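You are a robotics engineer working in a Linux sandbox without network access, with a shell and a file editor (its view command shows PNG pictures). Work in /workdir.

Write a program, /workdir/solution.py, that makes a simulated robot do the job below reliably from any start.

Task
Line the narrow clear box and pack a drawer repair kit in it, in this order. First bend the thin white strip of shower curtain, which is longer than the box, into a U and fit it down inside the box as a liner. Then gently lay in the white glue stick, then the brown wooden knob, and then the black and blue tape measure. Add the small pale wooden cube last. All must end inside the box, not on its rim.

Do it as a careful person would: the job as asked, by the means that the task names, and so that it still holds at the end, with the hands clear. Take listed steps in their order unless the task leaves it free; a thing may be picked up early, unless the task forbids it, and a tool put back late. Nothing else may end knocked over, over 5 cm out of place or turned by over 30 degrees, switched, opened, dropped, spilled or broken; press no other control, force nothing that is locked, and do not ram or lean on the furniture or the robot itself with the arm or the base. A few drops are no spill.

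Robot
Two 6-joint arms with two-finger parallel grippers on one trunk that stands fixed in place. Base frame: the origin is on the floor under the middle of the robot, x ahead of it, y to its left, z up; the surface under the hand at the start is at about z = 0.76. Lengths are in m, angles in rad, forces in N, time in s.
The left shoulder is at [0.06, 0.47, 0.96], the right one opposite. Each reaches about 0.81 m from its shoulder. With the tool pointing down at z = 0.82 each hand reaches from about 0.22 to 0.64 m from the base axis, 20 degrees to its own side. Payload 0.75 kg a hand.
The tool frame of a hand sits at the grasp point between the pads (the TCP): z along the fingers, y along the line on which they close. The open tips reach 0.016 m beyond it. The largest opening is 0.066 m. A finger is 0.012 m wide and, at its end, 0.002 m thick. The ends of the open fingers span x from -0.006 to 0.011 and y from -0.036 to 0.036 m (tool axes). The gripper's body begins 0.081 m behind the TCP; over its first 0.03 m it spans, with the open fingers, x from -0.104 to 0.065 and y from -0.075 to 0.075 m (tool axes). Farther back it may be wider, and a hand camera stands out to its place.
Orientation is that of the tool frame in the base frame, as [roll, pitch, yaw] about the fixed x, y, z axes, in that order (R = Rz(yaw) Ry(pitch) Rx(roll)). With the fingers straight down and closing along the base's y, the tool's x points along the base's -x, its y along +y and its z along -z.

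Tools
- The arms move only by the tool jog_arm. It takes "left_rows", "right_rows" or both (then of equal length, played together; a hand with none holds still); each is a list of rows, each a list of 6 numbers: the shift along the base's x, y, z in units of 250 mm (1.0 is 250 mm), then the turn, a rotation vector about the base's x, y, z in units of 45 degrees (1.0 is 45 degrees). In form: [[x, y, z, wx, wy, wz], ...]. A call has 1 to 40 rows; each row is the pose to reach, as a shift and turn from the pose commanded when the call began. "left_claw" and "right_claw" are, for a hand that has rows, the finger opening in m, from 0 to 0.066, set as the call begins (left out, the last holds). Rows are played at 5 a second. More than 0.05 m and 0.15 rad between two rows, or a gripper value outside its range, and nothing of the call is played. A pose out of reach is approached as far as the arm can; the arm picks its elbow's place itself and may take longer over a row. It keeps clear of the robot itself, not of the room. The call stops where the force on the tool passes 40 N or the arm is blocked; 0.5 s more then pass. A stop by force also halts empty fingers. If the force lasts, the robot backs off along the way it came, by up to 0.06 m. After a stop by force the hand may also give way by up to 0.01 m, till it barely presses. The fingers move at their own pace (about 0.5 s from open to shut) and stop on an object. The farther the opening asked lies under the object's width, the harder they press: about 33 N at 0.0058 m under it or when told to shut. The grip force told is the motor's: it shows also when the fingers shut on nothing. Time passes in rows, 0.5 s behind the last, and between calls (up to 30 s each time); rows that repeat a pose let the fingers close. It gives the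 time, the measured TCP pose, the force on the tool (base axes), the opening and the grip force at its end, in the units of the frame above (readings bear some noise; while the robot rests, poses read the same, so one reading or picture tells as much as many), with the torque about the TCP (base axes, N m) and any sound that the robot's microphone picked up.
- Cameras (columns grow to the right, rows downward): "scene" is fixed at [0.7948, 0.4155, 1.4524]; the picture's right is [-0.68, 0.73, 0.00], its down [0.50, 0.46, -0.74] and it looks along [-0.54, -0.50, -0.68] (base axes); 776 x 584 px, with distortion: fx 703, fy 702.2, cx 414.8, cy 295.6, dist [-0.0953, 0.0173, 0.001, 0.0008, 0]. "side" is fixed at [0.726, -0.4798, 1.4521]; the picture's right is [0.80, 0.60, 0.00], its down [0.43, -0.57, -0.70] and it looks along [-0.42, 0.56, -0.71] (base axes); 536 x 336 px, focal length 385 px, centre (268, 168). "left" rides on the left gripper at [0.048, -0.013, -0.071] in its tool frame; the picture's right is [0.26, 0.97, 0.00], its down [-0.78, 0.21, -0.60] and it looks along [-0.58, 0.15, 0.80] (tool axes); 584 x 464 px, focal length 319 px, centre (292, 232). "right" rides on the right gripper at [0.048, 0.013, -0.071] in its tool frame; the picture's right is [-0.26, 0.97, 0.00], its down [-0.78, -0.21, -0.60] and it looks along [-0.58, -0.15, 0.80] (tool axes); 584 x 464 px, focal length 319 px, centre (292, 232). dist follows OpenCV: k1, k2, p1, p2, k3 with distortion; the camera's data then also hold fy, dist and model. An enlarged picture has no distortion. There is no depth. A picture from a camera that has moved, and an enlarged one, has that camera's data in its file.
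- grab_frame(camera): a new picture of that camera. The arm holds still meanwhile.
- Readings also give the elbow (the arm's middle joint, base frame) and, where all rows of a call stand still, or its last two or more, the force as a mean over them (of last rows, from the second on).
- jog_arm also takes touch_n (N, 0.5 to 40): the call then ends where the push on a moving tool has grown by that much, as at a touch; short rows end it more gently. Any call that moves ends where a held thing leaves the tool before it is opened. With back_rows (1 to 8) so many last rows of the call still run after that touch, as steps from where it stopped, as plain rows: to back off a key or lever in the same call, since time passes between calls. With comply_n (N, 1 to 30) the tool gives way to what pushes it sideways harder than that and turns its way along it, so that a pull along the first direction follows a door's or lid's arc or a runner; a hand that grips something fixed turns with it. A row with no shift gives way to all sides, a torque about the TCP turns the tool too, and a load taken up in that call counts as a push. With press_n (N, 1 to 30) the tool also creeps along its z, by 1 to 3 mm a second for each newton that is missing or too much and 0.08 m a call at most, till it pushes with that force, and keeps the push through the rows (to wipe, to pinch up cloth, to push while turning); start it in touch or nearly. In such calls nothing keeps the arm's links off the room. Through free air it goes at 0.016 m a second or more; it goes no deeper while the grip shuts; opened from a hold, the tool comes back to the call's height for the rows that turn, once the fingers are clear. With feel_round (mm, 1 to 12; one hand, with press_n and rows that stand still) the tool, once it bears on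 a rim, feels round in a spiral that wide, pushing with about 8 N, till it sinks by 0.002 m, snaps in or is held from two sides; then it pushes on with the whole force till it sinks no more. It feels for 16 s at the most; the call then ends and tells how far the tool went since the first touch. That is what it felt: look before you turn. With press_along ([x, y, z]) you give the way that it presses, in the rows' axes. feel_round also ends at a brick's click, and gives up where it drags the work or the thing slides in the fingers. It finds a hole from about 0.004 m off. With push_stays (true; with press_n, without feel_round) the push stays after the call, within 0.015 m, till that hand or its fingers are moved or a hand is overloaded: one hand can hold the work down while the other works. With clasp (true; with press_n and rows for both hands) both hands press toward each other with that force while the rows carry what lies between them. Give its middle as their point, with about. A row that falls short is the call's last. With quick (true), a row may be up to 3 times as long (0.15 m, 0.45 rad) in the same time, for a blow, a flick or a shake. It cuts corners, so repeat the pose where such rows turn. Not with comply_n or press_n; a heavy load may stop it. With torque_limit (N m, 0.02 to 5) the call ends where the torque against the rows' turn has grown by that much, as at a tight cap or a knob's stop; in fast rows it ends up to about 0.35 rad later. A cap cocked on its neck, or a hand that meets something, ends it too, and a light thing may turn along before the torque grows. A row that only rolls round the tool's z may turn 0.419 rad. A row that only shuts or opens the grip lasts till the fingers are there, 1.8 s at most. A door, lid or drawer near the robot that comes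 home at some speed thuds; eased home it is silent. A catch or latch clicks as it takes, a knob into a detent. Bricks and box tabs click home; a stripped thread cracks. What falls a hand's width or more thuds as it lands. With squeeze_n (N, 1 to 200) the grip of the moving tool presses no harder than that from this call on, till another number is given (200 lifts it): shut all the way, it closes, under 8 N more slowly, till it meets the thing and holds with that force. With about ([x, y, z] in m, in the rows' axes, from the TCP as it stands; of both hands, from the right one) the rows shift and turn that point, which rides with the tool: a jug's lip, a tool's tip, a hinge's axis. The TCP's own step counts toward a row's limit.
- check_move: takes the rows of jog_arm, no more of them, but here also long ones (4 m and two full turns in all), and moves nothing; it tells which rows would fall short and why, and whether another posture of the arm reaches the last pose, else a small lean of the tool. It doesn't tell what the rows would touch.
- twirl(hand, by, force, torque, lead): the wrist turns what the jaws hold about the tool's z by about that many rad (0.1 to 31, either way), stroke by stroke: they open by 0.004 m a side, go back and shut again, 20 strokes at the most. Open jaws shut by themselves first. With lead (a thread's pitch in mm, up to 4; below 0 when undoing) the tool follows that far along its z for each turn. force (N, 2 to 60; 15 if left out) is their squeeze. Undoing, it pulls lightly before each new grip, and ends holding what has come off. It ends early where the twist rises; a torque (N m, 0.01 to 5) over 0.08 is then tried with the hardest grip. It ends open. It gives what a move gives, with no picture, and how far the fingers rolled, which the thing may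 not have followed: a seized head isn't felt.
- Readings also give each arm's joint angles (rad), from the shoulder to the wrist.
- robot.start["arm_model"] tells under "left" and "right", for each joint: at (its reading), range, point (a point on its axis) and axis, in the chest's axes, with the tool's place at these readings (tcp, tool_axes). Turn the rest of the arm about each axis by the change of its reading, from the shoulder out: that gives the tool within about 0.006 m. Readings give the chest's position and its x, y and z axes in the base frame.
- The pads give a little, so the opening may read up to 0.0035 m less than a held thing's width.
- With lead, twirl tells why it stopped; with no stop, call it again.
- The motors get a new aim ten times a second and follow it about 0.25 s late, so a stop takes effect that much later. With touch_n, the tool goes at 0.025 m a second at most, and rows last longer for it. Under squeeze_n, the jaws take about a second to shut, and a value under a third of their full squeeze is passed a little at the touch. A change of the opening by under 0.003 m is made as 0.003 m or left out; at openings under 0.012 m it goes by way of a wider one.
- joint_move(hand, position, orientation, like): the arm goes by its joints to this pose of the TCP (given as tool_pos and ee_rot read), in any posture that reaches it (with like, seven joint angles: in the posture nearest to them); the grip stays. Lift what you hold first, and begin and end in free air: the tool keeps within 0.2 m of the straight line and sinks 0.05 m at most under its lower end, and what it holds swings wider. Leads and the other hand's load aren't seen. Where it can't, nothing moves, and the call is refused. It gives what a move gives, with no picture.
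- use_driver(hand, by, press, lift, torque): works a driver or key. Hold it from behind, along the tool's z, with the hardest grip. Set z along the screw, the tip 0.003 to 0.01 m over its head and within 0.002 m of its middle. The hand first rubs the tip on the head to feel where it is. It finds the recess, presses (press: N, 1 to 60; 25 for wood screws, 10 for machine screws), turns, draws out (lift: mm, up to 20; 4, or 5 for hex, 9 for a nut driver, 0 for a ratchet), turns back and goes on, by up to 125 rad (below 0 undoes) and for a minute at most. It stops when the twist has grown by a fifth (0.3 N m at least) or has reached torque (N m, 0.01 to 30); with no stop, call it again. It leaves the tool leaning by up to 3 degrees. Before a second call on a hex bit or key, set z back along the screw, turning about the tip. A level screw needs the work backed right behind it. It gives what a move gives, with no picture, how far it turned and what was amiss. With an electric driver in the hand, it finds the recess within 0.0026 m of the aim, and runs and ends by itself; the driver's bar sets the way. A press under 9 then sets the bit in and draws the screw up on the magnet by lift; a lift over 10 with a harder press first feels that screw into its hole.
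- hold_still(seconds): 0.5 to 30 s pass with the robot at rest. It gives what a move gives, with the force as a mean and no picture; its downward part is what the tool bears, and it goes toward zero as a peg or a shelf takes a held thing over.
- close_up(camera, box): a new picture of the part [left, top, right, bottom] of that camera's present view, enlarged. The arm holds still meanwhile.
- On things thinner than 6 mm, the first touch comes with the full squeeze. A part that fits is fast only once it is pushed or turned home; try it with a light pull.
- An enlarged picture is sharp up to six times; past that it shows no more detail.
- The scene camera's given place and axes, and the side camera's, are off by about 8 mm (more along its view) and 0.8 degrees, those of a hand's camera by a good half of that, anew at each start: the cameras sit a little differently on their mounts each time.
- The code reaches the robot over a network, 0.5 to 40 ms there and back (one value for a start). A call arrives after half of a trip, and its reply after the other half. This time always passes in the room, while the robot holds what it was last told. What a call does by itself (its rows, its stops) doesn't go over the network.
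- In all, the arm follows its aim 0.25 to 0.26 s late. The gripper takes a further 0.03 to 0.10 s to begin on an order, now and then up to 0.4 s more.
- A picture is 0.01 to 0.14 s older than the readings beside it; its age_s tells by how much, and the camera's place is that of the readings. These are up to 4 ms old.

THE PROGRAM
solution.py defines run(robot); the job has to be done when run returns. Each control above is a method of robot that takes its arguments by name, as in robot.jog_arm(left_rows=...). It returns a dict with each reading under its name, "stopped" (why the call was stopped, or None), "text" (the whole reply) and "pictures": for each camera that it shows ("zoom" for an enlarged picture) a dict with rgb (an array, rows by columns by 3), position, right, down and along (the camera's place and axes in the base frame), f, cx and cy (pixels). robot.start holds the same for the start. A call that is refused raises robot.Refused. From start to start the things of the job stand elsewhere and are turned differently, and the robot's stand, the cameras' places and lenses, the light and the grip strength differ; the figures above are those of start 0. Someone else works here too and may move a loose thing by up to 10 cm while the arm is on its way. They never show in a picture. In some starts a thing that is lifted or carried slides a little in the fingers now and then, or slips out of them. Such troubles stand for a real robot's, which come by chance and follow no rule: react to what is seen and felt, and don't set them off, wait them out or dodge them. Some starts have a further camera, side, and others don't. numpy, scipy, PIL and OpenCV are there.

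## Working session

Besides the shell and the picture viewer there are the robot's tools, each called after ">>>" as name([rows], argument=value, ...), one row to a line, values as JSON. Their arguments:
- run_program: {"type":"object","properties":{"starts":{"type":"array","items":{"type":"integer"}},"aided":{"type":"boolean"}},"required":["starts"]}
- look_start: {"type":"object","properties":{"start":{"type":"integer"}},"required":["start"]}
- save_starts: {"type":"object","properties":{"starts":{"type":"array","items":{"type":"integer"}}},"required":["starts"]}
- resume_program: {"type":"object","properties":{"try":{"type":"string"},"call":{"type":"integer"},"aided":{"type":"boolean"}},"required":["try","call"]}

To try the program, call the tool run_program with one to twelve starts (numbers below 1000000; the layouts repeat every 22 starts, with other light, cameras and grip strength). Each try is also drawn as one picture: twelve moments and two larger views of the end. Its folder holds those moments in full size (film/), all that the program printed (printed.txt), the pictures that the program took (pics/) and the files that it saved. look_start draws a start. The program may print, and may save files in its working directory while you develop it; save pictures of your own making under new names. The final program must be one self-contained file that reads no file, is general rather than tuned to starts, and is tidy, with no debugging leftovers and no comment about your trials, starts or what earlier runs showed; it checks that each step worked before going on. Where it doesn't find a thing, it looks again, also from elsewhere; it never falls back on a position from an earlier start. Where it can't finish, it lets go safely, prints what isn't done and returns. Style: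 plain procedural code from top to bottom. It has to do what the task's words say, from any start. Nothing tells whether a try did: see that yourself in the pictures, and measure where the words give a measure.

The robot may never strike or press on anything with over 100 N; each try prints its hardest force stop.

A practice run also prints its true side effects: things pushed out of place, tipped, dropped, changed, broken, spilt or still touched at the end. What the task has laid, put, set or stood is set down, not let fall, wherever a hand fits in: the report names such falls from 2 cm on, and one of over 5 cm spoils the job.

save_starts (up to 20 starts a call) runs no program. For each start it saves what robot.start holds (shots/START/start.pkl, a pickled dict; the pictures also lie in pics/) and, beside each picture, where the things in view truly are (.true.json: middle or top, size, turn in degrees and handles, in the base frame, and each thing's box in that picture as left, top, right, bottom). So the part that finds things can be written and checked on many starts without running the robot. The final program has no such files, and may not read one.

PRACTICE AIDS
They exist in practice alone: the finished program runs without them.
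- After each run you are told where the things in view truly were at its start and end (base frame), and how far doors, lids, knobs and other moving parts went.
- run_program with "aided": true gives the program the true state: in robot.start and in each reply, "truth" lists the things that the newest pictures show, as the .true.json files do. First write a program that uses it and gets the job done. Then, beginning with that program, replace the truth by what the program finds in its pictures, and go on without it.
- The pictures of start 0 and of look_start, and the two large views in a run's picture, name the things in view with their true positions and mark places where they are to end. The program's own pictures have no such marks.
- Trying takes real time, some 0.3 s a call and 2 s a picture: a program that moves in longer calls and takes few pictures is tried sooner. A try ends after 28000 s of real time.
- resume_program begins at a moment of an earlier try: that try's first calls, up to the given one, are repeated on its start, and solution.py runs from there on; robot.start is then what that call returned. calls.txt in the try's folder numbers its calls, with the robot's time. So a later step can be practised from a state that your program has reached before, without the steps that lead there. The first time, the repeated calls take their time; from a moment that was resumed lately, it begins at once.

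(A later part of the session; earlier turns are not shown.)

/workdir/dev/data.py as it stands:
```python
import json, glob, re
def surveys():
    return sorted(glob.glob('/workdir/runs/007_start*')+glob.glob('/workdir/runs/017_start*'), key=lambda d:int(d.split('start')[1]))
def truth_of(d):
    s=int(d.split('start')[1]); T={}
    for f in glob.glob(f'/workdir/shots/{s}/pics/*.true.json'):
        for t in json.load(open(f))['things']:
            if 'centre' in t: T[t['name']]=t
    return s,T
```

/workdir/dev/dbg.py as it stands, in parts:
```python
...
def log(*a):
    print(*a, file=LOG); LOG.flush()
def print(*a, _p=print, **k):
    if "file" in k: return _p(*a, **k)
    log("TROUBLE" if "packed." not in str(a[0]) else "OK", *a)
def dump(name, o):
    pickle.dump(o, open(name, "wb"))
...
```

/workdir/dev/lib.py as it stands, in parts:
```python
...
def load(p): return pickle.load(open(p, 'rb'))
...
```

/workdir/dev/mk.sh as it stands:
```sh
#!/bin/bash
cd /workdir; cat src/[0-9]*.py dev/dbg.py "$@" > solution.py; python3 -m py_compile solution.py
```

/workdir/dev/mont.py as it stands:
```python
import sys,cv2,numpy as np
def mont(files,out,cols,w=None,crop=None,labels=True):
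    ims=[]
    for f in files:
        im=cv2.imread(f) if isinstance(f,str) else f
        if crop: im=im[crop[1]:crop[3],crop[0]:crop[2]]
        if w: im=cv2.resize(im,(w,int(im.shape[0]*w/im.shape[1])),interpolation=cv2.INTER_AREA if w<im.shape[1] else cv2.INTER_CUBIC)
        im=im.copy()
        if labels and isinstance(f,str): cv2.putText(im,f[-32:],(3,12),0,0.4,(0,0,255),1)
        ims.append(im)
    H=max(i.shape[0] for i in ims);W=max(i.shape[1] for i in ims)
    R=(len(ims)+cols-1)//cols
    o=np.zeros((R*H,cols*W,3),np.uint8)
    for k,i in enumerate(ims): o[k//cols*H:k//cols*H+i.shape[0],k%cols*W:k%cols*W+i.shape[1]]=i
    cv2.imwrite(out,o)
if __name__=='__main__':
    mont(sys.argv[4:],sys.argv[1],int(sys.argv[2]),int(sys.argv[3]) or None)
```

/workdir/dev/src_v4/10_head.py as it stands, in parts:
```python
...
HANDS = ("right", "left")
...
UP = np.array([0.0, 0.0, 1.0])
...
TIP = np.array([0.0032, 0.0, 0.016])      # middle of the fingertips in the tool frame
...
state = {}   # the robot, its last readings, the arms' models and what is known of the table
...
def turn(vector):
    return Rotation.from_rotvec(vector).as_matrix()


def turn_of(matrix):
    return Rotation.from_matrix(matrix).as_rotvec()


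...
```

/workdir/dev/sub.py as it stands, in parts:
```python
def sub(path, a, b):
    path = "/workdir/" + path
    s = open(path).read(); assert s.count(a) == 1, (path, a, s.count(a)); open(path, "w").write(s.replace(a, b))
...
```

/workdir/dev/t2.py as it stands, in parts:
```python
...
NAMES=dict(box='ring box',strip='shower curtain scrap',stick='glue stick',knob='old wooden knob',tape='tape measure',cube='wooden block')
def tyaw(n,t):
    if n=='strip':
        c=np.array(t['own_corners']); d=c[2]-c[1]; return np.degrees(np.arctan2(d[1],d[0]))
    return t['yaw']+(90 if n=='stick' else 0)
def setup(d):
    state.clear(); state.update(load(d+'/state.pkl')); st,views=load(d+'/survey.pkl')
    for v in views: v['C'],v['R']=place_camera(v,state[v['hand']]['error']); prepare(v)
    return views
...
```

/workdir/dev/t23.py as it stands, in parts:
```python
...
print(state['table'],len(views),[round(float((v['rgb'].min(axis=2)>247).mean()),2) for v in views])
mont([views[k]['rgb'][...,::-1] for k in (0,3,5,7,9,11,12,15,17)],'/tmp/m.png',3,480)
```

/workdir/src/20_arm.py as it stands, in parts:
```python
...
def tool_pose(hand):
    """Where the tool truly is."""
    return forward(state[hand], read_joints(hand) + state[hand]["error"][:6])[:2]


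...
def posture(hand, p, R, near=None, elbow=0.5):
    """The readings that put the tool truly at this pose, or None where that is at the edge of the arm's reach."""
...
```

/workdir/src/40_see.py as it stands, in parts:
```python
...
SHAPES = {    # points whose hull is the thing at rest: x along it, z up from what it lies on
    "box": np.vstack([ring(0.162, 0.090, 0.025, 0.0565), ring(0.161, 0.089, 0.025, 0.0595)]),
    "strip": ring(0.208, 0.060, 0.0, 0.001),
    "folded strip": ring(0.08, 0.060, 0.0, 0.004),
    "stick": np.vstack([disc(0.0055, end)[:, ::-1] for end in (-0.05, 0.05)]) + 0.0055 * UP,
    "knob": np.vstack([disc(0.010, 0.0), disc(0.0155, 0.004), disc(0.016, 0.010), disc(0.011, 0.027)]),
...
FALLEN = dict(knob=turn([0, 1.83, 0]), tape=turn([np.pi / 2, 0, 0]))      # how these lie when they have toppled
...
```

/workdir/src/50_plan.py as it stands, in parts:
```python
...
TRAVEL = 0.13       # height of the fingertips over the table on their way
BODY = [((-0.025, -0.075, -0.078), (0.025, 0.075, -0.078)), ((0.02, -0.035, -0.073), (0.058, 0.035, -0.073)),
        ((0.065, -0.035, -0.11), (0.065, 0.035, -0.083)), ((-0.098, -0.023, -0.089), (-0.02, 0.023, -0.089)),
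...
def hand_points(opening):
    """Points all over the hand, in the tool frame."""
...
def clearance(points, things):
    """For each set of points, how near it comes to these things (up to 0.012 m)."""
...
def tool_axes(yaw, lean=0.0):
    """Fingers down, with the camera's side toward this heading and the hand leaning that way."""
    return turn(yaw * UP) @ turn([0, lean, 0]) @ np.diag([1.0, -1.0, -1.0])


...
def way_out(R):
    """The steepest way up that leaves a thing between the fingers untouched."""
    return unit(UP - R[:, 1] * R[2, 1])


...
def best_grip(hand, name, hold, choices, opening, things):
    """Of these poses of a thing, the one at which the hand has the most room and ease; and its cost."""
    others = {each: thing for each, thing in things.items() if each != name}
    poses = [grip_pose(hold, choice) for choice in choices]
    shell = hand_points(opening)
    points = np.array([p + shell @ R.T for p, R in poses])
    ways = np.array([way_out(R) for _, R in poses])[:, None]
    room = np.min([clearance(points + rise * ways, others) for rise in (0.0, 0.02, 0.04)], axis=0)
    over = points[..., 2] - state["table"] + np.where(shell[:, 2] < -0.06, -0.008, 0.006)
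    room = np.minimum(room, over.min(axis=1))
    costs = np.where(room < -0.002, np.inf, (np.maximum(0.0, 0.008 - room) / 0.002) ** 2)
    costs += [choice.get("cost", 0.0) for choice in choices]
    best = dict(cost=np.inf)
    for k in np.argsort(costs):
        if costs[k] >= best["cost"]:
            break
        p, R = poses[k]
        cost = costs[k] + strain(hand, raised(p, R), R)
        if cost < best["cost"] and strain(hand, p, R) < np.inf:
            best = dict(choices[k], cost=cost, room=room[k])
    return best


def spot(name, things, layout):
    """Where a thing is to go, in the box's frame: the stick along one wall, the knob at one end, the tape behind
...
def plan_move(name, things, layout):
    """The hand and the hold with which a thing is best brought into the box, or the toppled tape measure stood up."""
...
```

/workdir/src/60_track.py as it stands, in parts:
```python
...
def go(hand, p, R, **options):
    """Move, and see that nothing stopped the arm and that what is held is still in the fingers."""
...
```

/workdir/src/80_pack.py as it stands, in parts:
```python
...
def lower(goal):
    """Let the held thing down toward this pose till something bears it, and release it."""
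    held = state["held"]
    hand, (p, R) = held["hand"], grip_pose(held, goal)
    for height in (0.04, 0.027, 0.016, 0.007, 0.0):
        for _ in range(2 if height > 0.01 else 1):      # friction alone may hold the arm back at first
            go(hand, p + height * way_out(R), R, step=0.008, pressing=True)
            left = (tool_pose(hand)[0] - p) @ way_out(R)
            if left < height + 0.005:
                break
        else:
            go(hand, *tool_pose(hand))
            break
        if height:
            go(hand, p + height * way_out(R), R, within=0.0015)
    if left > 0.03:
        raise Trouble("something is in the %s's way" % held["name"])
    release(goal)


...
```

```bash
cd /workdir; grep -n "PACK knob" -A45 runs/049_start136/log.txt | cut -c1-190; grep -n "PACK cube" -A16 runs/049_start135/log.txt | cut -c1-400
```

```text
116:PACK knob #176
117-TAKE ('knob', 'left', 'lean 0.45', 'cost 19.1 room 0.0120 0.0035', (-1, -1)) #176
118-  move r [ 0.42  -0.326  0.254] err [ 2.   3.9 10.3] 0.6 F [14.  6.  4.] gap 0.0656 #177 
119-  move l [0.363 0.234 0.13 ] err [-5.6  3.2 10.7] 1.4 F [11. -8. -1.] gap 0.0429 #178 
120-  move l [0.363 0.234 0.042] err [ 0.8 -1.  -0.3] 0.4 F [ 4. -4. -7.] gap 0.0429 #183 
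121-  look 14 l  box [0.45, -0.05, 0.79] y-90.0 t0 knob [0.356, 0.239, 0.773] y145.0 t0
122-  fit knob [14] [0.3598 0.237  0.7566] y143.2 moved [-0.2  0.5  0. ] clear 0.55 seen 1.00
123-  fit knob [14] [0.3598 0.2371 0.7566] y143.2 moved [-0.2  0.7  0. ] clear 0.55 seen 1.00
124-  move l [0.363 0.235 0.042] err [-0.  -0.3  1. ] 0.2 F [ 4. -5.  3.] gap 0.0429 #187 
125-  move l [0.363 0.235 0.024] err [-1.  -0.3 -0.5] 0.4 F [ 1. -1.  7.] gap 0.0429 #188 
126-  move l [0.363 0.235 0.018] err [-0.1 -0.3  0.9] 0.1 F [ 4. -3.  7.] gap 0.0429 #189 
127-  grip l 0.0000 gap 0.0211 #190
128-PUT ('knob',) #190
129-  move l [0.363 0.235 0.075] err [ 0.5 -0.1 -0.5] 0.6 F [ -2.   1. -11.] gap 0.0211 #191 
130-  move l [0.363 0.235 0.13 ] err [ 0.8 -1.2  1.5] 0.5 F [ -2.   0. -10.] gap 0.0211 #192 
131-  move l [ 0.457 -0.075  0.13 ] err [ -1.    4.5 -22.8] 2.2 F [-16.  25.  -1.] gap 0.0209 #193 
132-  move l [ 0.457 -0.075  0.091] err [ 1.2 -1.7  3.7] 0.7 F [ 16. -23.  -4.] gap 0.0209 #195 
133-  look 15 r  box [0.45, -0.05, 0.79] y-90.0 t0 knob [0.453, -0.072, 0.852] y167.0 t14
134-  look 16 l  box [0.45, -0.05, 0.79] y-90.0 t0 knob [0.453, -0.072, 0.852] y167.0 t14
135-  fit box [15, 16] [ 0.4518 -0.0536  0.7566] y89.0 moved [-0.6 -1.2  0. ] clear 0.87 seen 1.09
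136-  fit box [15, 16] [ 0.452  -0.0533  0.7566] y89.6 moved [-0.4 -0.9  0. ] clear 0.89 seen 1.06
137-  fit knob [15, 16] [ 0.453  -0.079   0.8351] y164.7 moved [-0.7  0.4  0.4] clear 0.84 seen 1.13
138-  fit knob [15, 16] [ 0.4531 -0.0789  0.8352] y164.7 moved [-0.6  0.5 12.4] clear 0.85 seen 1.12
139-  move l [ 0.456 -0.076  0.091] err [-0.6  1.3 -0.8] 0.7 F [-2.  3. -7.] gap 0.0209 #203 
140-LOWER room 0.0035 #203
141-  move l [ 0.454 -0.083  0.062] err [ 0.8 -2.3  7. ] 1.5 F [ 5. -6.  5.] gap 0.0209 #204 
142-  move l [ 0.454 -0.083  0.062] err [-0.5 -0.7  5.5] 0.8 F [-6.  9.  3.] gap 0.0209 #205 
143-  move l [ 0.454 -0.084  0.068] err [-1.5  1.5 -5.9] 0.3 F [ 11. -16.   1.] gap 0.0209 #206 
144-TROUBLE Packing the knob: something is in the knob's way
145-SET_DOWN  #206
146-  move l [ 0.453 -0.079  0.075] err [ 0.1 -2.7  9.1] 0.9 F [ 5. -9. -6.] gap 0.0209 #207 
147-  move l [ 0.453 -0.079  0.13 ] err [ 2.9 -2.6  3.5] 0.6 F [-3.  2. -9.] gap 0.0209 #208 
148-  move l [0.363 0.235 0.13 ] err [ 1.7 -0.9 15.6] 1.2 F [ 11. -10.  -1.] gap 0.0209 #209 
149-  move l [0.363 0.235 0.068] err [-1.1  1.7 -1.5] 0.4 F [-9. 10.  1.] gap 0.0209 #211 
150-LOWER room 1.0000 #211
151-  move l [0.363 0.235 0.058] err [ 0.4 -0.7 -0.5] 0.3 F [-2.  2.  6.] gap 0.0209 #212 
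152-  move l [0.363 0.235 0.058] err [ 0.2 -0.1 -0.2] 0.2 F [ 8. -4. -9.] gap 0.0209 #214 
153-  move l [0.363 0.235 0.045] err [-1.7 -0.7 -1.5] 0.2 F [ 2. -4.  7.] gap 0.0209 #215 
154-  move l [0.363 0.235 0.045] err [ 0.4 -0.6  1.2] 0.4 F [-1.  1. -9.] gap 0.0209 #217 
155-  move l [0.363 0.235 0.034] err [0.3 0.5 0.5] 0.1 F [ 4. -2.  6.] gap 0.0209 #218 
156-  move l [0.363 0.235 0.034] err [-0.2  0.5  0. ] 0.3 F [ 5. -3.  5.] gap 0.0209 #219 
157-  move l [0.363 0.235 0.025] err [-1.2  0.8  0.5] 0.2 F [ 3. -1.  6.] gap 0.0209 #220 
158-  move l [0.363 0.235 0.025] err [-1.   0.  -0.4] 0.2 F [-5.  5.  6.] gap 0.0209 #221 
159-  move l [0.363 0.235 0.018] err [ 0.1 -0.5  1.5] 0.5 F [-8.  5.  9.] gap 0.0209 #222 
160-  grip l 0.0279 gap 0.0279 #223
161-  move l [0.363 0.235 0.093] err [ 2.1 -1.8  1.5] 0.5 F [ -2.   0. -10.] gap 0.0279 #224 
226:PACK cube #279
227-TAKE ('cube', 'right', 'lean 0.30', 'cost 2.8 room 0.0107 0.0048', (-1, -1)) #279
228-  move l [0.375 0.29  0.254] err [ 2.4 -1.3  7. ] 0.7 F [12. -8.  3.] gap 0.066 #280 
229-  move r [ 0.238 -0.368  0.13 ] err [ 2.6  4.6 -0. ] 0.3 F [8. 5. 2.] gap 0.0439 #281 
230-  move r [ 0.238 -0.368  0.039] err [-1.9 -1.3  8.5] 0.6 F [1. 2. 9.] gap 0.0439 #282 out of reach
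231-TROUBLE Packing the cube: the right arm was stopped: out of reach
232-SEARCH cube #282
233-  move l [0.293 0.361 0.285] err [-0.6 -1.1  3.4] 0.9 F [12. -6.  4.] gap 0.066 #283 
234-  move r [ 0.236 -0.37   0.075] err [-2.3 -1.3 -3.2] 0.4 F [  0.   1. -11.] gap 0.0439 #284 
235-  move r [ 0.236 -0.37   0.13 ] err [-0.2 -1.1 -0.6] 0.2 F [  3.   0. -10.] gap 0.0439 #285 
236-  move r [ 0.326 -0.419  0.184] err [ 0.2  1.5 -3.5] 1.6 F [-10.  -3.  -5.] gap 0.066 #286 
237-  look 28 r  box [0.404, 0.019, 0.79] y97.0 t0 cube [0.235, -0.369, 0.772] y129.0 t0
238-  move r [ 0.273 -0.465  0.184] err [1.1 0.6 4. ] 0.8 F [10.  2. -1.] gap 0.066 #289 
239-  look 29 r  box [0.404, 0.019, 0.79] y97.0 t0 cube [0.235, -0.369, 0.772] y129.0 t0
240-find cube 2 (array([ 0.2368, -0.3676,  0.7602]), np.float64(39.4), np.float64(0.77), np.float64(2.0))
241-SEARCH -> cube
242-TAKE ('cube', 'right', 'lean 0.15', 'cost 3.5 room 0.0112 0.0043', (-1, -1)) #291
```

```bash
cd /workdir; cat > dev/t33.py <<'E'
import glob,re,sys,numpy as np
from collections import defaultdict
S=defaultdict(list); ends=defaultdict(list)
for f in sorted(glob.glob('/workdir/runs/'+sys.argv[1]+'/log.txt')):
    L=open(f).read().split('\n'); name=None
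    for i,l in enumerate(L):
        if l.startswith('PUT '): name=l.split("'")[1]
        if l.startswith('LOWER room') and not l.startswith('LOWER room 1.0'):
            M=[]
            for m in L[i+1:]:
                if not m.startswith('  move'): break
                a=re.findall(r'\[([^\]]*)\]',m); M.append((float(a[0].split()[2]),float(a[1].split()[2])))
            lv=-1; z=None
            for zz,e in M:
                if z is None or abs(zz-z)>0.002: lv+=1; z=zz; S[name,lv].append((e,f.split('/')[3]))
            ends[name].append((lv,M[-1][1],f.split('/')[3],M))
for k in sorted(S):
    e=np.array([x[0] for x in S[k]]); print(k,len(e),np.percentile(e,[0,10,50,90,99,100]).round(1),[x for x in S[k] if x[0]>4.5][:6] if k[1]<3 else '')
for n in ends:
    for lv,e,f,M in ends[n]:
        if lv!=4 or e>4.5: print(n,f,M)
E
python3 dev/t33.py '04[0-9]*'
```

```text
('cube', 0) 57 [-6.9 -3.3 -0.2  2.6  4.1  4.4] []
('cube', 1) 57 [-5.  -1.7  0.7  2.6  3.6  4.1] []
('cube', 2) 57 [-4.  -1.   1.1  2.6  4.4  4.8] [(4.8, '040_start75')]
('cube', 3) 57 [-3.2 -1.6  1.   2.2  4.2  4.3] 
('cube', 4) 57 [-3.9 -1.8  0.9  2.2  4.2  4.9] 
('knob', 0) 58 [-7.8 -3.2  0.2  3.2  5.4  7. ] [(7.0, '049_start136')]
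('knob', 1) 58 [-5.9 -2.3  0.8  2.7  5.4  6.4] [(4.6, '041_start255'), (6.4, '043_start112')]
('knob', 2) 57 [-6.7 -2.3  0.2  3.1  4.2  4.3] []
('knob', 3) 57 [-5.8 -1.6  0.3  2.6  4.9  5.3] 
('knob', 4) 57 [-2.1 -0.6  0.8  2.5  3.9  4.2] 
('stick', 0) 57 [-3.8 -1.3  1.   3.5  5.   5.4] [(5.4, '040_start73'), (4.6, '040_start81')]
('stick', 1) 57 [-7.9 -2.4  0.   1.8  3.6  4. ] []
('stick', 2) 57 [-6.1 -2.5  0.   2.   4.5  7.1] [(7.1, '042_start214')]
('stick', 3) 57 [-4.5 -2.1  0.   1.9  5.2  5.9] 
('stick', 4) 56 [-2.9 -1.2  0.1  2.   3.3  3.3] 
('tape', 0) 66 [-7.4 -2.5  1.3  3.8  7.   7.8] [(5.4, '041_start210'), (5.3, '042_start100'), (4.9, '042_start214'), (6.6, '048_start122'), (7.8, '048_start122')]
('tape', 1) 66 [-2.  -0.4  0.9  2.2  3.1  3.2] []
('tape', 2) 64 [-3.8 -0.8  1.2  2.6  4.2  4.3] []
('tape', 3) 64 [-2.  -0.9  0.9  2.3  4.4  4.8] 
('tape', 4) 64 [-5.1 -0.7  1.6  6.4  9.8 11.2] 
('tape', 5) 13 [-0.2  0.   0.1  0.2  1.5  1.7] 
stick 042_start214 [(0.05, 0.3), (0.05, 0.5), (0.037, 1.0), (0.037, -0.4), (0.027, 7.1), (0.027, 4.9), (0.032, 0.0)]
knob 049_start136 [(0.062, 7.0), (0.062, 5.5), (0.068, -5.9)]
tape 040_start72 [(0.074, 1.6), (0.074, 1.0), (0.061, -0.5), (0.061, -0.9), (0.05, 0.4), (0.05, -0.8), (0.041, 0.9), (0.041, 1.1), (0.034, 5.6), (0.039, 0.2)]
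tape 040_start73 [(0.073, 2.4), (0.073, -0.0), (0.06, -0.0), (0.06, 0.6), (0.049, 1.2), (0.049, -0.8), (0.04, 2.4), (0.04, 1.7), (0.033, 8.1), (0.042, 0.1)]
tape 040_start75 [(0.074, 0.5), (0.074, 0.6), (0.06, 0.9), (0.06, -0.7), (0.049, 1.0), (0.049, -0.3), (0.04, 0.7), (0.04, 0.2), (0.033, 4.8)]
tape 040_start78 [(0.074, 3.0), (0.074, 0.3), (0.061, 0.1), (0.061, 0.8), (0.05, 0.6), (0.05, -1.4), (0.041, 4.8), (0.041, 4.8), (0.034, 11.2), (0.045, 0.2)]
tape 040_start83 [(0.078, 3.6), (0.078, 0.2), (0.065, 2.2), (0.065, 1.2), (0.054, 2.1), (0.054, 0.4), (0.045, 1.8), (0.045, 0.5), (0.038, 7.4), (0.046, 0.1)]
tape 041_start210 [(0.074, 5.4), (0.079, -0.8)]
tape 041_start317 [(0.073, 1.3), (0.073, 0.9), (0.06, 1.8), (0.06, 0.7), (0.049, 1.3), (0.049, 3.7), (0.04, 1.5), (0.04, 1.0), (0.033, 7.1), (0.041, 0.2)]
tape 041_start318 [(0.08, -5.0), (0.08, -0.6), (0.067, 1.1), (0.067, -0.1), (0.056, 0.6), (0.056, -0.4), (0.047, 1.5), (0.047, 0.9), (0.04, 6.4), (0.046, 0.0)]
tape 042_start100 [(0.087, 5.3), (0.087, 3.4), (0.087, 0.0), (0.074, 1.3), (0.074, 0.0), (0.063, 1.1), (0.063, 0.5), (0.054, 0.9), (0.054, 0.2), (0.047, 5.4), (0.052, 0.0)]
tape 042_start214 [(0.074, 4.9), (0.074, 1.2), (0.06, -0.4), (0.06, 0.1), (0.049, 1.7), (0.049, -1.2), (0.04, 0.7), (0.04, 0.0), (0.033, 5.9), (0.039, 0.1)]
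tape 042_start93 [(0.074, 3.0), (0.074, 0.1), (0.061, 0.3), (0.061, -0.8), (0.05, 1.1), (0.05, -0.4), (0.041, -0.3), (0.041, -0.2), (0.034, 4.7)]
tape 042_start96 [(0.074, -0.2), (0.074, 0.9), (0.061, 0.2), (0.061, 0.8), (0.05, 1.0), (0.05, -0.2), (0.041, 2.3), (0.041, 0.8), (0.034, 5.1), (0.039, 0.1)]
tape 043_start115 [(0.074, 2.1), (0.074, 0.2), (0.061, -2.0), (0.061, 0.6), (0.05, -1.6), (0.05, -1.1), (0.041, 1.3), (0.041, 0.0), (0.034, 6.3), (0.04, 1.7)]
tape 048_start122 [(0.074, 6.6), (0.074, 6.3), (0.08, 0.3)]
tape 049_start132 [(0.074, 2.7), (0.074, 0.7), (0.061, 1.7), (0.061, -0.1), (0.05, 1.3), (0.05, -0.4), (0.041, 2.3), (0.041, 0.9), (0.034, 7.0), (0.041, -0.2)]
tape 049_start135 [(0.073, 1.1), (0.073, -0.5), (0.06, 1.6), (0.06, 0.5), (0.049, 0.6), (0.049, -0.1), (0.04, 2.0), (0.04, 2.4), (0.033, 8.9), (0.042, 0.0)]
tape 049_start137 [(0.074, 1.3), (0.074, 0.0), (0.061, 2.5), (0.061, 0.3), (0.05, 1.2), (0.05, -0.3), (0.041, 2.0), (0.041, 0.5), (0.034, 5.7), (0.039, 0.0)]
cube 041_start214 [(0.08, 1.9), (0.08, 0.0), (0.067, 2.0), (0.067, -0.5), (0.056, 1.8), (0.056, 0.9), (0.047, 1.4), (0.047, 1.1), (0.04, 4.9)]
```

```bash
cd /workdir; cat dev/e25.py; sed -n '280,284p' runs/049_start135/calls.txt | cut -c1-600; grep -n "out of reach" -B3 runs/048_start120/log.txt | cut -c1-200 | head -60
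```

```text
import re
S = int(re.findall(r"start(\d+)", os.getcwd())[-1])
def main(robot):
    state.update(pickle.load(open("/workdir/runs/043_start%d/state_tape.pkl" % S, "rb")))
    state.update(robot=robot, reply=robot.start, tried=[], held=None)
    for h in HANDS: state[h]["play"] = np.zeros(6)
    CUR[0] = "tape"
    search("tape"); pack("tape"); pack("cube")
_run = main
280 331.4 s jog_arm
281 333.5 s jog_arm
282 335.0 s jog_arm
283 337.5 s jog_arm
284 338.4 s jog_arm
32-  fit tape [5] [0.3269 0.2821 0.7778] y46.8 moved [ 0.7 -0.4  0. ] clear 0.62 seen 0.98
33-  fit tape [5] [0.3267 0.2821 0.7778] y46.5 moved [ 0.6 -0.5  0. ] clear 0.62 seen 0.98
34-  move l [0.284 0.323 0.051] err [-0.2  0.4 -1.4] 0.4 F [-11.   1.   4.] gap 0.0655 #102 
35:  move l [0.284 0.323 0.02 ] err [-25.2  22.7   4.6] 11.8 F [-1. -1.  4.] gap 0.0655 #103 out of reach
36:TROUBLE Packing the tape: the left arm was stopped: out of reach
--
72-  fit tape [14] [0.3267 0.282  0.7778] y46.6 moved [ 0.4 -0.2  0. ] clear 0.62 seen 1.00
73-  fit tape [14] [0.3267 0.2821 0.7778] y46.5 moved [ 0.5 -0.1  0. ] clear 0.62 seen 1.00
74-  move l [0.284 0.323 0.051] err [1.  0.3 0.4] 0.5 F [ 1.  1. -9.] gap 0.0655 #143 
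75:  move l [0.284 0.323 0.02 ] err [-24.2  26.9   4.2] 12.7 F [ 3. -3.  0.] gap 0.0651 #144 out of reach
76:TROUBLE Packing the tape: the left arm was stopped: out of reach
--
128-  fit tape [27] [0.3268 0.2817 0.7778] y46.6 moved [ 0.5 -0.5  0. ] clear 0.63 seen 1.00
129-  fit tape [27] [0.3268 0.2817 0.7778] y46.6 moved [ 0.5 -0.5  0. ] clear 0.63 seen 1.00
130-  move l [0.284 0.322 0.051] err [-0.2  0.7  0.9] 0.4 F [ 9. -3. -9.] gap 0.0655 #199 
131:  move l [0.284 0.322 0.02 ] err [-25.9  23.5   6.2] 11.6 F [-1.  2.  4.] gap 0.0655 #200 out of reach
132:TROUBLE Packing the tape: the left arm was stopped: out of reach
```

```bash
cd /workdir; cat > dev/e27.py <<'E'
def main(robot):
    state.update(pickle.load(open("/workdir/runs/049_start135/state_cube.pkl", "rb")))
    state.update(robot=robot, reply=robot.start, tried=[], held=None)
    for h in HANDS: state[h]["play"] = np.zeros(6); state[h]["error"] = np.zeros(12)
    hand = "right"; out = []
    origin, axes = tool_pose(hand)
    rng = np.random.default_rng(0)
    while len(out) < 700:
        tips = np.array([rng.uniform(0.19, 0.36), rng.uniform(-0.55, -0.1), 0.76 + rng.uniform(0.003, 0.06)])
        yaw, lean = rng.uniform(-np.pi, np.pi), rng.uniform(-0.4, 1.1)
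        R = tool_axes(yaw, lean); p = tips - R @ TIP
        q = posture(hand, p, R)
        if q is None: continue
        rows = [np.r_[(p + 0.13 * UP - origin) / 0.25, turn_of(R @ axes.T) / (np.pi / 4)].tolist(), np.r_[(p - origin) / 0.25, turn_of(R @ axes.T) / (np.pi / 4)].tolist()]
        r = robot.check_move(right_rows=rows)
        out.append((p, R, yaw, lean, q, r["text"]))
    dump("reach.pkl", out)
_run = main
E
dev/mk.sh dev/e27.py
```

```text
(no output)
```

>>> resume_program(try="049_start135", call=281, aided=true)

```text
start 135: the program ran to its end; ended at 335 s after 700 calls; force stops 0; side effects: none; picture: runs/050_start135/film.png
truly, at the start (base frame, m): shower curtain scrap middle [0.37, -0.2, 0.761], its own corners [[0.264, -0.178, 0.76], [0.268, -0.238, 0.76], [0.476, -0.222, 0.76], [0.472, -0.162, 0.76]], 100% lying open; ring box top [0.404, 0.019, 0.764], turned 97.0 degrees; glue stick middle [0.28, 0.0, 0.774], turned 0.0 degrees; old wooden knob middle [0.393, 0.16, 0.773], turned 146.0 degrees; tape measure middle [0.322, 0.232, 0.793], turned -104.0 degrees; wooden block middle [0.235, -0.369, 0.772], turned 129.0 degrees; ring box middle [0.404, 0.019, 0.79], turned 97.0 degrees; trial board middle [0.28, 0.0, 0.764], turned -90.0 degrees; gem cluster middle [0.524, -0.178, 0.763], turned -15.0 degrees; gem cluster middle [0.552, -0.116, 0.763], turned -70.0 degrees; black gem middle [0.532, 0.205, 0.767], turned 67.0 degrees; clear gem middle [0.536, 0.088, 0.767], turned 155.0 degrees; clear gem middle [0.528, 0.063, 0.767], turned -137.0 degrees; orange gem middle [0.53, 0.242, 0.767], turned 91.0 degrees; white dish middle [0.555, 0.075, 0.773], turned -90.0 degrees; blue dish middle [0.555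, 0.225, 0.773], turned -90.0 degrees
truly, at the end (base frame, m): shower curtain scrap middle [0.404, 0.016, 0.776], its own corners [[0.388, -0.051, 0.81], [0.435, -0.048, 0.818], [0.42, 0.087, 0.804], [0.367, 0.076, 0.806]], 70% lying open; ring box top [0.404, 0.019, 0.764], turned 97.0 degrees; glue stick middle [0.428, 0.027, 0.77], turned -169.0 degrees; old wooden knob middle [0.401, -0.017, 0.778], turned -164.0 degrees; tape measure middle [0.4, 0.041, 0.798], turned -81.0 degrees; wooden block middle [0.235, -0.369, 0.772], turned 129.0 degrees; ring box middle [0.404, 0.019, 0.79], turned 97.0 degrees; orange gem middle [0.53, 0.242, 0.767], turned 91.0 degrees; black gem middle [0.532, 0.205, 0.767], turned 67.0 degrees; black gem middle [0.552, 0.231, 0.767], turned -136.0 degrees; blue dish middle [0.555, 0.225, 0.773], turned -90.0 degrees; blue gem middle [0.563, 0.252, 0.767], turned -90.0 degrees; green dish middle [0.555, 0.375, 0.773], turned -90.0 degrees; orange gem middle [0.559, 0.209, 0.767], turned -83.0 degrees; black gem middle [0.579, 0.223, 0.767], turned 165.0 degrees; gem cluster middle [0.524, -0.178, 0.763], turned -15.0 degrees
```

```bash
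cd /workdir/dev; cat > t34.py <<'E'
import pickle,collections,re,numpy as np
O=pickle.load(open('/workdir/runs/050_start135/reach.pkl','rb'))
C=collections.Counter(re.sub(r'[-\d.]+','#',o[5])[:260] for o in O)
for k,n in C.most_common(14): print(n,repr(k))
E
python3 t34.py
```

```text
549 'every row is in reach'
62 "right hand would fall short: row # (row #: the arm would meet the robot's body; short by # m and # rad; no clear posture reaches the last pose from here; it does with the tool turned by [#, #, #] rad about the base axes)"
48 "right hand would fall short: row # (row #: the arm would meet the robot's body; short by # m and # rad; no clear posture reaches the last pose from here)"
17 'right hand would fall short: row #, # (row #: joint # at its end (# is at the shoulder); short by # m and # rad; another posture of the arm reaches the last pose)'
5 "right hand would fall short: row # (row #: the arm can't take that pose from this posture; short by # m and # rad; another posture of the arm reaches the last pose)"
4 'right hand would fall short: row #, # (row #: joint # at its end (# is at the shoulder); short by # m and # rad; no clear posture reaches the last pose from here)'
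3 'right hand would fall short: row #, # (row #: joint # at its end (# is at the shoulder); short by # m and # rad; no clear posture reaches the last pose from here; it does with the tool turned by [#, #, #] rad about the base axes)'
3 "right hand would fall short: row #, # (row #: the arm can't take that pose from this posture; short by # m and # rad; no clear posture reaches the last pose from here; it does with the tool turned by [#, #, #] rad about the base axes)"
3 "right hand would fall short: row #, # (row #: the arm can't take that pose from this posture; short by # m and # rad; another posture of the arm reaches the last pose)"
2 'right hand would fall short: row # (row #: joint # at its end (# is at the shoulder); short by # m and # rad; another posture of the arm reaches the last pose)'
1 'right hand would fall short: row # (row #: joint # at its end (# is at the shoulder); short by # m and # rad; no clear posture reaches the last pose from here; it does with the tool turned by [#, #, #] rad about the base axes)'
1 "right hand would fall short: row #, # (row #: the arm would meet the robot's body; short by # m and # rad; no clear posture reaches the last pose from here)"
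1 "right hand would fall short: row # (row #: the arm can't take that pose from this posture; short by # m and # rad; no clear posture reaches the last pose from here; it does with the tool turned by [#, #, #] rad about the base axes)"
1 "right hand would fall short: row # (row #: the arm would meet the robot's body; short by # m and # rad; another posture of the arm reaches the last pose)"
```

```bash
cd /workdir/dev; cat lib.py | head -30; cat > t34.py <<'E'
from lib import *
import matplotlib; matplotlib.use('Agg')
import matplotlib.pyplot as plt
O=pickle.load(open('/workdir/runs/050_start135/reach.pkl','rb'))
O=[o for o in O if 'body' in o[5] or 'every' in o[5]]
y=np.array(['body' in o[5] for o in O])
P=np.array([o[0] for o in O]); R=np.array([o[1] for o in O])
fig,ax=plt.subplots(2,3,figsize=(18,11))
for a,back in zip(ax.flat,(0,0.04,0.08,0.12,0.16,0.2)):
    W=P-back*R[:,:,2]; a.scatter(W[:,1],W[:,0],c=np.where(y,'r','g'),s=10); a.set_title(str(back)); a.set_aspect('equal'); a.grid()
plt.savefig('/tmp/m.png',dpi=70)
E
python3 t34.py
```

```text
import glob, pickle, time, sys
for _f in sorted(glob.glob('/workdir/src/[0-9]*.py')): exec(compile(open(_f).read(), _f, 'exec'))
np.set_printoptions(suppress=True, linewidth=200, precision=4)
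from mont import mont
def load(p): return pickle.load(open(p, 'rb'))
def rectify(v, origin, ex, ey, w, h, res=0.0002, grid=0.01):
    a = np.arange(-w, w, res); b = np.arange(-h, h, res)
    P = np.array(origin) + a[None, :, None] * np.array(ex) + b[:, None, None] * np.array(ey)
    uv = project(v, P).astype(np.float32)
    im = cv2.remap(v['rgb'], uv[..., 0], uv[..., 1], cv2.INTER_CUBIC)[..., ::-1].copy()
    if grid:
        for x in np.arange(-0.2, 0.2, grid):
            for y in np.arange(-0.2, 0.2, grid):
                if abs(x) < w and abs(y) < h:
                    cv2.circle(im, (int(round((x + w) / res)), int(round((y + h) / res))), 3 if abs(x) < 1e-6 or abs(y) < 1e-6 else 1, (0, 0, 255), -1)
    return imTraceback (most recent call last):
  File "/workdir/dev/t34.py", line 2, in <module>
    import matplotlib; matplotlib.use('Agg')
    ^^^^^^^^^^^^^^^^^
ModuleNotFoundError: No module named 'matplotlib'
```

```bash
cd /workdir/dev; cat > t34.py <<'E'
from lib import *
O=pickle.load(open('/workdir/runs/050_start135/reach.pkl','rb'))
O=[o for o in O if 'body' in o[5] or 'every' in o[5]]
y=np.array(['body' in o[5] for o in O])
P=np.array([o[0] for o in O]); R=np.array([o[1] for o in O]); Q=np.array([o[4] for o in O])
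def best(f,name):
    ts=np.sort(f); e=[((f<t)!=y).sum() for t in ts]; k=np.argmin(e); print(name,'err',e[k],'thr %.3f'%ts[k],'max of bad %.3f'%f[y].max(),'good below that',(f[~y]<f[y].max()).sum())
shell=hand_points(0.044)
S=P[:,None]+np.einsum('nij,kj->nki',R,shell)
best(np.linalg.norm(S[...,:2]-[0.06,-0.47],axis=-1).min(1),'shell radius')
best(S[...,0].min(1),'shell x')
best(-Q[:,2],'elbow')
for b in (0,0.04,0.08,0.12,0.16,0.2):
    W=P-b*R[:,:,2]; best(np.linalg.norm(W[:,:2]-[0.06,-0.47],axis=-1),'axis %.2f'%b); best(W[:,0],'x %.2f'%b)
im=np.full((700,1000,3),255,np.uint8)
for s,bad in zip(S,y):
    k=np.argmin(np.linalg.norm(s[:,:2]-[0.06,-0.47],axis=-1)); r=np.linalg.norm(s[k,:2]-[0.06,-0.47])
    cv2.circle(im,(int(r*2500),int(700-(s[k,2]-0.74)*3000)),3,(0,0,255) if bad else (0,160,0),-1)
cv2.imwrite('/tmp/m.png',im)
E
python3 t34.py
```

```text
shell radius err 71 thr 0.100 max of bad 0.364 good below that 539
shell x err 55 thr 0.141 max of bad 0.195 good below that 210
elbow err 94 thr -2.709 max of bad -1.404 good below that 540
axis 0.00 err 74 thr 0.183 max of bad 0.406 good below that 503
x 0.00 err 48 thr 0.217 max of bad 0.325 good below that 413
axis 0.04 err 71 thr 0.178 max of bad 0.420 good below that 526
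x 0.04 err 41 thr 0.213 max of bad 0.290 good below that 266
axis 0.08 err 72 thr 0.179 max of bad 0.435 good below that 532
x 0.08 err 39 thr 0.219 max of bad 0.268 good below that 185
axis 0.12 err 77 thr 0.179 max of bad 0.452 good below that 538
x 0.12 err 52 thr 0.214 max of bad 0.255 good below that 143
axis 0.16 err 86 thr 0.175 max of bad 0.469 good below that 538
x 0.16 err 67 thr 0.206 max of bad 0.270 good below that 212
axis 0.20 err 95 thr 0.173 max of bad 0.495 good below that 539
x 0.20 err 81 thr 0.181 max of bad 0.286 good below that 256
```

```bash
cd /workdir/dev; cat >> t34.py <<'E'
res=[]
for X in np.arange(0.10,0.2,0.005):
  for Z in np.arange(0.72,0.86,0.005):
    d=np.hypot(np.maximum(S[...,0]-X,0),np.maximum(S[...,2]-Z,0)).min(1)
    ts=np.arange(0.002,0.1,0.003); e=[((d<t)!=y).sum() for t in ts]; k=np.argmin(e); res.append((e[k],X,Z,ts[k],d[y].max(),(d[~y]<d[y].max()).sum()))
res.sort()
for r in res[:8]: print(np.round(r,3))
res.sort(key=lambda r:r[5])
for r in res[:8]: print(np.round(r,3))
E
python3 t34.py | tail -16
```

```text
[ 20.      0.17    0.825   0.008   0.045 172.   ]
[ 21.      0.175   0.83    0.002   0.038 168.   ]
[ 23.      0.165   0.82    0.014   0.052 174.   ]
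[ 23.      0.165   0.825   0.011   0.049 173.   ]
[ 23.      0.17    0.83    0.005   0.043 168.   ]
[ 23.      0.175   0.82    0.005   0.047 193.   ]
[ 24.      0.155   0.82    0.023   0.061 177.   ]
[ 24.      0.165   0.83    0.011   0.047 166.   ]
[37.     0.1    0.8    0.08   0.096 81.   ]
[38.     0.1    0.795  0.083  0.099 85.   ]
[37.     0.105  0.805  0.074  0.09  86.   ]
[35.     0.105  0.8    0.077  0.092 88.   ]
[38.     0.11   0.805  0.071  0.087 90.   ]
[38.     0.1    0.805  0.077  0.095 92.   ]
[39.     0.1    0.79   0.083  0.103 94.   ]
[37.     0.105  0.795  0.077  0.097 96.   ]
```

```bash
cd /workdir/dev; cat > t34.py <<'E'
from lib import *
O=pickle.load(open('/workdir/runs/050_start135/reach.pkl','rb'))
O=[o for o in O if 'body' in o[5] or 'every' in o[5]]
y=np.array(['body' in o[5] for o in O])
P=np.array([o[0] for o in O]); R=np.array([o[1] for o in O]); Q=np.array([o[4] for o in O])
def dist(v,L):
    W=P[:,None]+np.einsum('nij,kj->nki',R,L)
    return np.hypot(np.maximum(W[...,0]-v[0],0),np.maximum(W[...,2]-v[1],0))
def f(v,mode):
    if mode==0: return dist(v,np.array([[v[3],0,v[4]]]))[:,0]-v[2]
    if mode==1: return np.minimum(dist(v,np.array([[v[3],0,v[4]]]))[:,0]-v[2],dist(v,np.array([[v[5],0,v[6]]]))[:,0]-v[7])
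    if mode==2: return np.minimum(dist(v,np.array([[v[3],v[8],v[4]],[v[3],-v[8],v[4]]])).min(1)-v[2],dist(v,np.array([[v[5],0,v[6]]]))[:,0]-v[7])
for mode in (0,1,2):
    best=None
    for s in range(12):
        rng=np.random.default_rng(s)
        v0=np.array([0.15,0.78,0.06,0,-0.08,0,-0.05,0.05,0.04])+rng.normal(size=9)*0.025
        r=optimize.minimize(lambda v:np.logaddexp(0,np.where(y,1,-1)*f(v,mode)/0.003).sum(),v0,method='Powell')
        if best is None or r.fun<best.fun: best=r
    d=f(best.x,mode); print(mode,best.fun,best.x.round(3),'err',((d<0)!=y).sum(),'max bad %.3f'%d[y].max(),'min good %.3f'%d[~y].min())
E
python3 t34.py
```

```text
0 124.65617716907677 [ 0.223  0.927  0.004 -0.009 -0.098  0.011 -0.063  0.065  0.049] err 51 max bad 0.026 min good -0.004
1 100.58250295047438 [ 0.215  0.891  0.008 -0.005 -0.07  -0.03  -0.136  0.022  0.047] err 39 max bad 0.021 min good -0.017
2 91.56178224416897 [ 0.151  0.834  0.044  0.003 -0.041 -0.015 -0.116  0.091  0.04 ] err 25 max bad 0.035 min good -0.018
```

```bash
cd /workdir; python3 - <<'E'
import sys; sys.path.insert(0,'dev')
from sub import *
sub('src/50_plan.py','''    costs += [choice.get("cost", 0.0) for choice in choices]
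''','''    costs += [choice.get("cost", 0.0) for choice in choices]
    costs += [(max(0.0, STAND - (p - 0.08 * R[:, 2])[0]) / 0.015) ** 2 for p, R in poses]
''')
sub('src/50_plan.py','''BODY = [(''','''STAND = 0.26        # nearer than this, the hand's body may meet the robot's own stand
BODY = [(''')
sub('src/80_pack.py','''        for _ in range(2 if height > 0.01 else 1):      # friction alone may hold the arm back at first
            go(hand, p + height * way_out(R), R, step=0.008, pressing=True)
''','''        for more in (0.0, 0.004) if height > 0.01 else (0.0,):      # friction alone may hold the arm back at first
            go(hand, p + (height - more) * way_out(R), R, step=0.008, pressing=True)
''')
E
cat dev/t7.py; grep -h -B4 "slipped" runs/0[34]*/log.txt | grep -E "move|slipped" | cut -c1-150 | tail -60
```

```text
from t2 import *
views=setup('/workdir/runs/007_start0')
for s in range(int(sys.argv[1]),22,2):
    _,T=truth_of('start%d'%s); th={}
    for n in NAMES:
        t=T[NAMES[n]]; y=tyaw(n,t)
        if n=='box': y=y%180
        th[n]=dict(p=np.r_[t['centre'][:2],state['table']+(0.009 if n=='stick' else 0)],R=turn(np.radians(y)*UP))
    state['things']=th; state['packed']=[]; t0=time.time()
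    C={l:packing_cost(l) for l in itertools.product((1,-1),(1,-1))}; l=min(C,key=C.get)
    o='%2d %s %s'%(s,np.round(list(C.values()),0),plan_liner('strip',[])[1:]); things=dict(th)
    for n in TURNS:
        p=plan_move(n,things,l)
        if p['cost']<1e9:
            R=p['put']['R']; o+=' |%s q%.2f c%.0f l%.2f rm %.0f %.0f'%(p['hand'][0],min(posture(p['hand'],raised(*g),g[1])[2] for g in (grip_pose(p['hold'],p['put']),grip_pose(p['hold'],p['take']))),p['cost'],p['hold']['R'][0,2]*-1,p['take']['room']*1e3,p['put']['room']*1e3)
        else: o+=' |NONE'
        box=things['box']; things[n]=dict(p=box["p"] + box["R"] @ spot(n, things, l), R=box["R"])
    print(o,flush=True)
  move r [ 0.358 -0.256  0.067] err [ -5.5   1.8 -26.4] 1.2 F [-5. -3. -1.] gap 0.0 #86 stopped in row 3 (right hand): the held thing left the tool; t
TROUBLE the strip slipped out of the fingers
  move r [ 0.367 -0.199  0.262] err [ 2.6  3.  -3.7] 0.7 F [-15. -14.  -8.] gap 0.0004 #87 
  move r [0.416 0.1   0.26 ] err [-0.1  0.9  6.3] 0.5 F [10.  9.  3.] gap 0.0 #90 
TROUBLE the strip slipped out of the fingers
  move r [ 0.306 -0.155  0.067] err [ -8.4   1.8 -23.9] 0.7 F [0. 2. 0.] gap 0.0 #86 stopped in row 3 (right hand): the held thing left the tool; the 
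TROUBLE the strip slipped out of the fingers
  move r [ 0.375 -0.102  0.26 ] err [-0.1 -0.   0.1] 0.0 F [ 8. 11.  1.] gap 0.0 #88 
TROUBLE Lining the box: the strip slipped out of the fingers
  move r [ 0.396 -0.097  0.255] err [-0.1 -0.1  0. ] 0.0 F [10. 14.  2.] gap 0.0 #91 
TROUBLE Lining the box: the strip slipped out of the fingers
  move r [0.46  0.064 0.245] err [ 0.1 -0.  -0.2] 0.0 F [-7. -9. -1.] gap 0.0 #122 
TROUBLE Lining the box: the strip slipped out of the fingers
  move r [0.395 0.066 0.258] err [ 0.3 -0.1 -0.2] 0.1 F [-11. -14.  -2.] gap 0.0 #90 
TROUBLE Lining the box: the strip slipped out of the fingers
  move r [0.399 0.149 0.258] err [0.1 0.  0. ] 0.0 F [-14. -18.  -2.] gap 0.0 #89 
TROUBLE Lining the box: the strip slipped out of the fingers
  move l [0.41  0.209 0.262] err [ 4.9 -1.8 -2.7] 0.3 F [-23.  14.  -9.] gap 0.001 #113 
  move l [0.428 0.354 0.252] err [ 0.1 -1.2  5.6] 2.1 F [18. -2.  6.] gap 0.0002 #114 
TROUBLE Laying the strip down: the folded strip slipped out of the fingers
  move r [0.397 0.003 0.158] err [0.  0.  0.1] 0.0 F [10. 10. -4.] gap 0.0 #92 
TROUBLE Lining the box: the strip slipped out of the fingers
  move r [ 0.391 -0.084  0.255] err [-0.1 -0.1 -0. ] 0.0 F [12. 16.  4.] gap 0.0 #90 
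TROUBLE Lining the box: the strip slipped out of the fingers
  move r [ 0.394 -0.007  0.248] err [-0.2 -0.1 -1.9] 0.3 F [ -8. -13.  -3.] gap 0.0 #89 
TROUBLE Lining the box: the strip slipped out of the fingers
  move r [0.453 0.036 0.26 ] err [-0.7  0.3  0.8] 0.3 F [-0.  3. -5.] gap 0.0006 #118 
  move r [0.453 0.036 0.195] err [ 0.  -1.1 27.9] 0.7 F [0. 1. 2.] gap 0.0 #119 stopped in row 5 (right hand): the held thing left the tool; the comma
TROUBLE Lining the box: the strip slipped out of the fingers
  move r [ 0.297 -0.203  0.049] err [ 0.2 -0.4  1. ] 0.4 F [-2. -1. -8.] gap 0.0013 #85 
  move r [ 0.362 -0.198  0.262] err [ 2.6  5.  -7.8] 0.4 F [-12. -13.  -7.] gap 0.0013 #86 
  move r [0.412 0.092 0.26 ] err [ -0.   -0.4 -11.7] 2.1 F [-12. -12.  -1.] gap 0.0002 #87 
TROUBLE Lining the box: the strip slipped out of the fingers
  move l [0.417 0.238 0.075] err [ 0.9  0.7 -4.1] 0.8 F [ -0.  -1. -12.] gap 0.0317 #209 
  move l [0.417 0.238 0.13 ] err [ 2.4 -1.9 -5.1] 0.8 F [-4.  1. -2.] gap 0.0 #210 stopped in row 4 (left hand): the held thing left the tool; the com
TROUBLE Packing the tape: the tape slipped out of the fingers
  move l [0.447 0.165 0.075] err [ 2.4 -2.3  1.1] 0.6 F [ 0. -1. -7.] gap 0.0331 #222 
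  move l [0.447 0.165 0.13 ] err [  2.3  -1.9 -49.8] 0.7 F [ 4. -3.  2.] gap 0.0 #223 stopped in row 1 (left hand): the held thing left the tool; the 
TROUBLE Packing the tape: the tape slipped out of the fingers
  move l [ 0.411 -0.009  0.13 ] err [-54.2 236.4  -0.6] 105.3 F [0. 0. 0.] gap 0.0 #229 stopped in row 4 (left hand): the held thing left the tool; th
TROUBLE Packing the tape: the tape slipped out of the fingers
  move l [0.409 0.236 0.13 ] err [ 1.2 -0.9  1.4] 0.2 F [  1.  -1. -12.] gap 0.0318 #106 
  move l [0.417 0.037 0.13 ] err [-0.4 72.3  1.8] 19.6 F [-1.  1. -1.] gap 0.0 #107 stopped in row 6 (left hand): the held thing left the tool; the co
TROUBLE Packing the tape: the tape slipped out of the fingers
```

```bash
cd /workdir/dev; cat > t35.py <<'E'
from t2 import *
views=setup('/workdir/runs/007_start0'); state['tried']=[]
rng=np.random.default_rng(int(sys.argv[1])); ok=0; N=40; t0=time.time()
for k in range(N):
    _,T=truth_of('start%d'%rng.integers(22)); th={}
    for n in NAMES:
        t=T[NAMES[n]]; y=tyaw(n,t)
        if n=='box': y=y%180
        th[n]=dict(p=np.r_[t['centre'][:2],state['table']+(0.009 if n=='stick' else 0)],R=turn(np.radians(y)*UP))
    l=(-1,1); box=th['box']
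    for n in ('stick','knob'): th[n]=dict(p=box["p"] + box["R"] @ spot(n, th, l), R=box["R"])
    while True:
        f=rng.uniform(0,1)**2; c=th['tape']['p']*(1-f)+box['p']*f+np.r_[rng.normal(size=2)*0.03,0]
        R=turn(rng.uniform(0,2*np.pi)*UP)@FALLEN['tape']
        tp=dict(p=c+0.018*UP-R@(0.032*UP),R=R)
        if clearance(tp['p']+SHAPES['tape']@R.T,dict(box=box))>0.003 and not np.all(np.abs((c-box['p'])@box['R'])[:2]<[0.09,0.06]) and 0.24<c[0]<0.48: break
    th['tape']=tp; state['things']=th
    p=plan_move('tape',th,l); ok+=p['cost']<np.inf
    print(c[:2].round(3),'yaw %4.0f'%np.degrees(np.arctan2(R[1,2],R[0,2])),'box %.3f'%clearance(tp['p']+SHAPES['tape']@R.T,dict(box=box)),'cost %.1f'%p['cost'],p.get('hand'),p.get('lean'),p.get('put',{}).get('how'))
print(ok,N,time.time()-t0)
E
export OMP_NUM_THREADS=1; python3 t35.py 0 > /tmp/a0 & python3 t35.py 1 > /tmp/a1; wait; cat /tmp/a0; tail -1 /tmp/a1
```

```text
[0.415 0.257] yaw -157 box 0.012 cost 1.5 left -0.8 None
[0.323 0.308] yaw -139 box 0.012 cost 1.8 left -0.95 None
[0.37  0.214] yaw  -45 box 0.012 cost 0.7 left 1.1 None
[0.436 0.173] yaw   48 box 0.012 cost 22.6 left 0.8 None
[0.34  0.245] yaw   99 box 0.012 cost 1.8 left 0.8 None
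[0.423 0.176] yaw -114 box 0.012 cost 17.3 left 1.1 None
[0.474 0.217] yaw   32 box 0.012 cost 1.2 left 0.95 None
[0.358 0.168] yaw  134 box 0.012 cost inf None None None
[0.381 0.264] yaw   72 box 0.012 cost 1.1 left 0.8 None
[0.471 0.228] yaw   18 box 0.012 cost 2.1 left 1.1 None
[0.43  0.225] yaw  -52 box 0.012 cost 4.8 left -0.95 None
[0.402 0.247] yaw -106 box 0.012 cost 17.6 left 1.1 None
[0.449 0.117] yaw  101 box 0.012 cost inf None None None
[0.315 0.276] yaw -177 box 0.012 cost 2.3 left -0.95 None
[0.367 0.23 ] yaw  112 box 0.012 cost inf None None None
[0.39  0.237] yaw   -9 box 0.012 cost 0.5 left 0.8 None
[0.415 0.268] yaw -159 box 0.012 cost 1.5 left -0.8 None
[0.415 0.225] yaw -155 box 0.012 cost 1.6 left -0.8 None
[0.405 0.258] yaw -151 box 0.012 cost 1.6 left -0.95 None
[0.36 0.32] yaw  145 box 0.012 cost 1.5 left -0.8 None
[0.41  0.135] yaw -139 box 0.010 cost inf None None None
[0.413 0.201] yaw   86 box 0.012 cost 1.9 left 0.8 None
[0.372 0.245] yaw -158 box 0.012 cost 1.6 left -0.95 None
[0.424 0.173] yaw   99 box 0.012 cost inf None None None
[0.428 0.372] yaw  -88 box 0.012 cost 2.1 left 0.95 None
[0.451 0.229] yaw  118 box 0.012 cost inf None None None
[0.416 0.377] yaw   52 box 0.012 cost 0.8 left 0.8 None
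[0.376 0.198] yaw   76 box 0.012 cost 1.1 left 0.8 None
[0.456 0.273] yaw  -67 box 0.012 cost 17.8 left 1.1 None
[0.406 0.28 ] yaw -162 box 0.012 cost 1.5 left -0.8 None
[0.407 0.164] yaw   60 box 0.012 cost 0.8 left 0.8 None
[0.358 0.118] yaw  -56 box 0.007 cost inf None None None
[0.386 0.217] yaw   63 box 0.012 cost 0.9 left 0.8 None
[0.388 0.121] yaw  156 box 0.012 cost inf None None None
[0.41  0.119] yaw -157 box 0.003 cost inf None None None
[0.428 0.207] yaw  -59 box 0.012 cost inf None None None
[0.351 0.22 ] yaw   41 box 0.012 cost 0.9 left 0.8 None
[0.452 0.306] yaw   94 box 0.012 cost 1.1 left 0.8 None
[0.415 0.228] yaw  110 box 0.012 cost inf None None None
[0.356 0.22 ] yaw  167 box 0.012 cost 2.1 left -0.65 None
29 40 1.9396166801452637
28 40 1.8388044834136963
```

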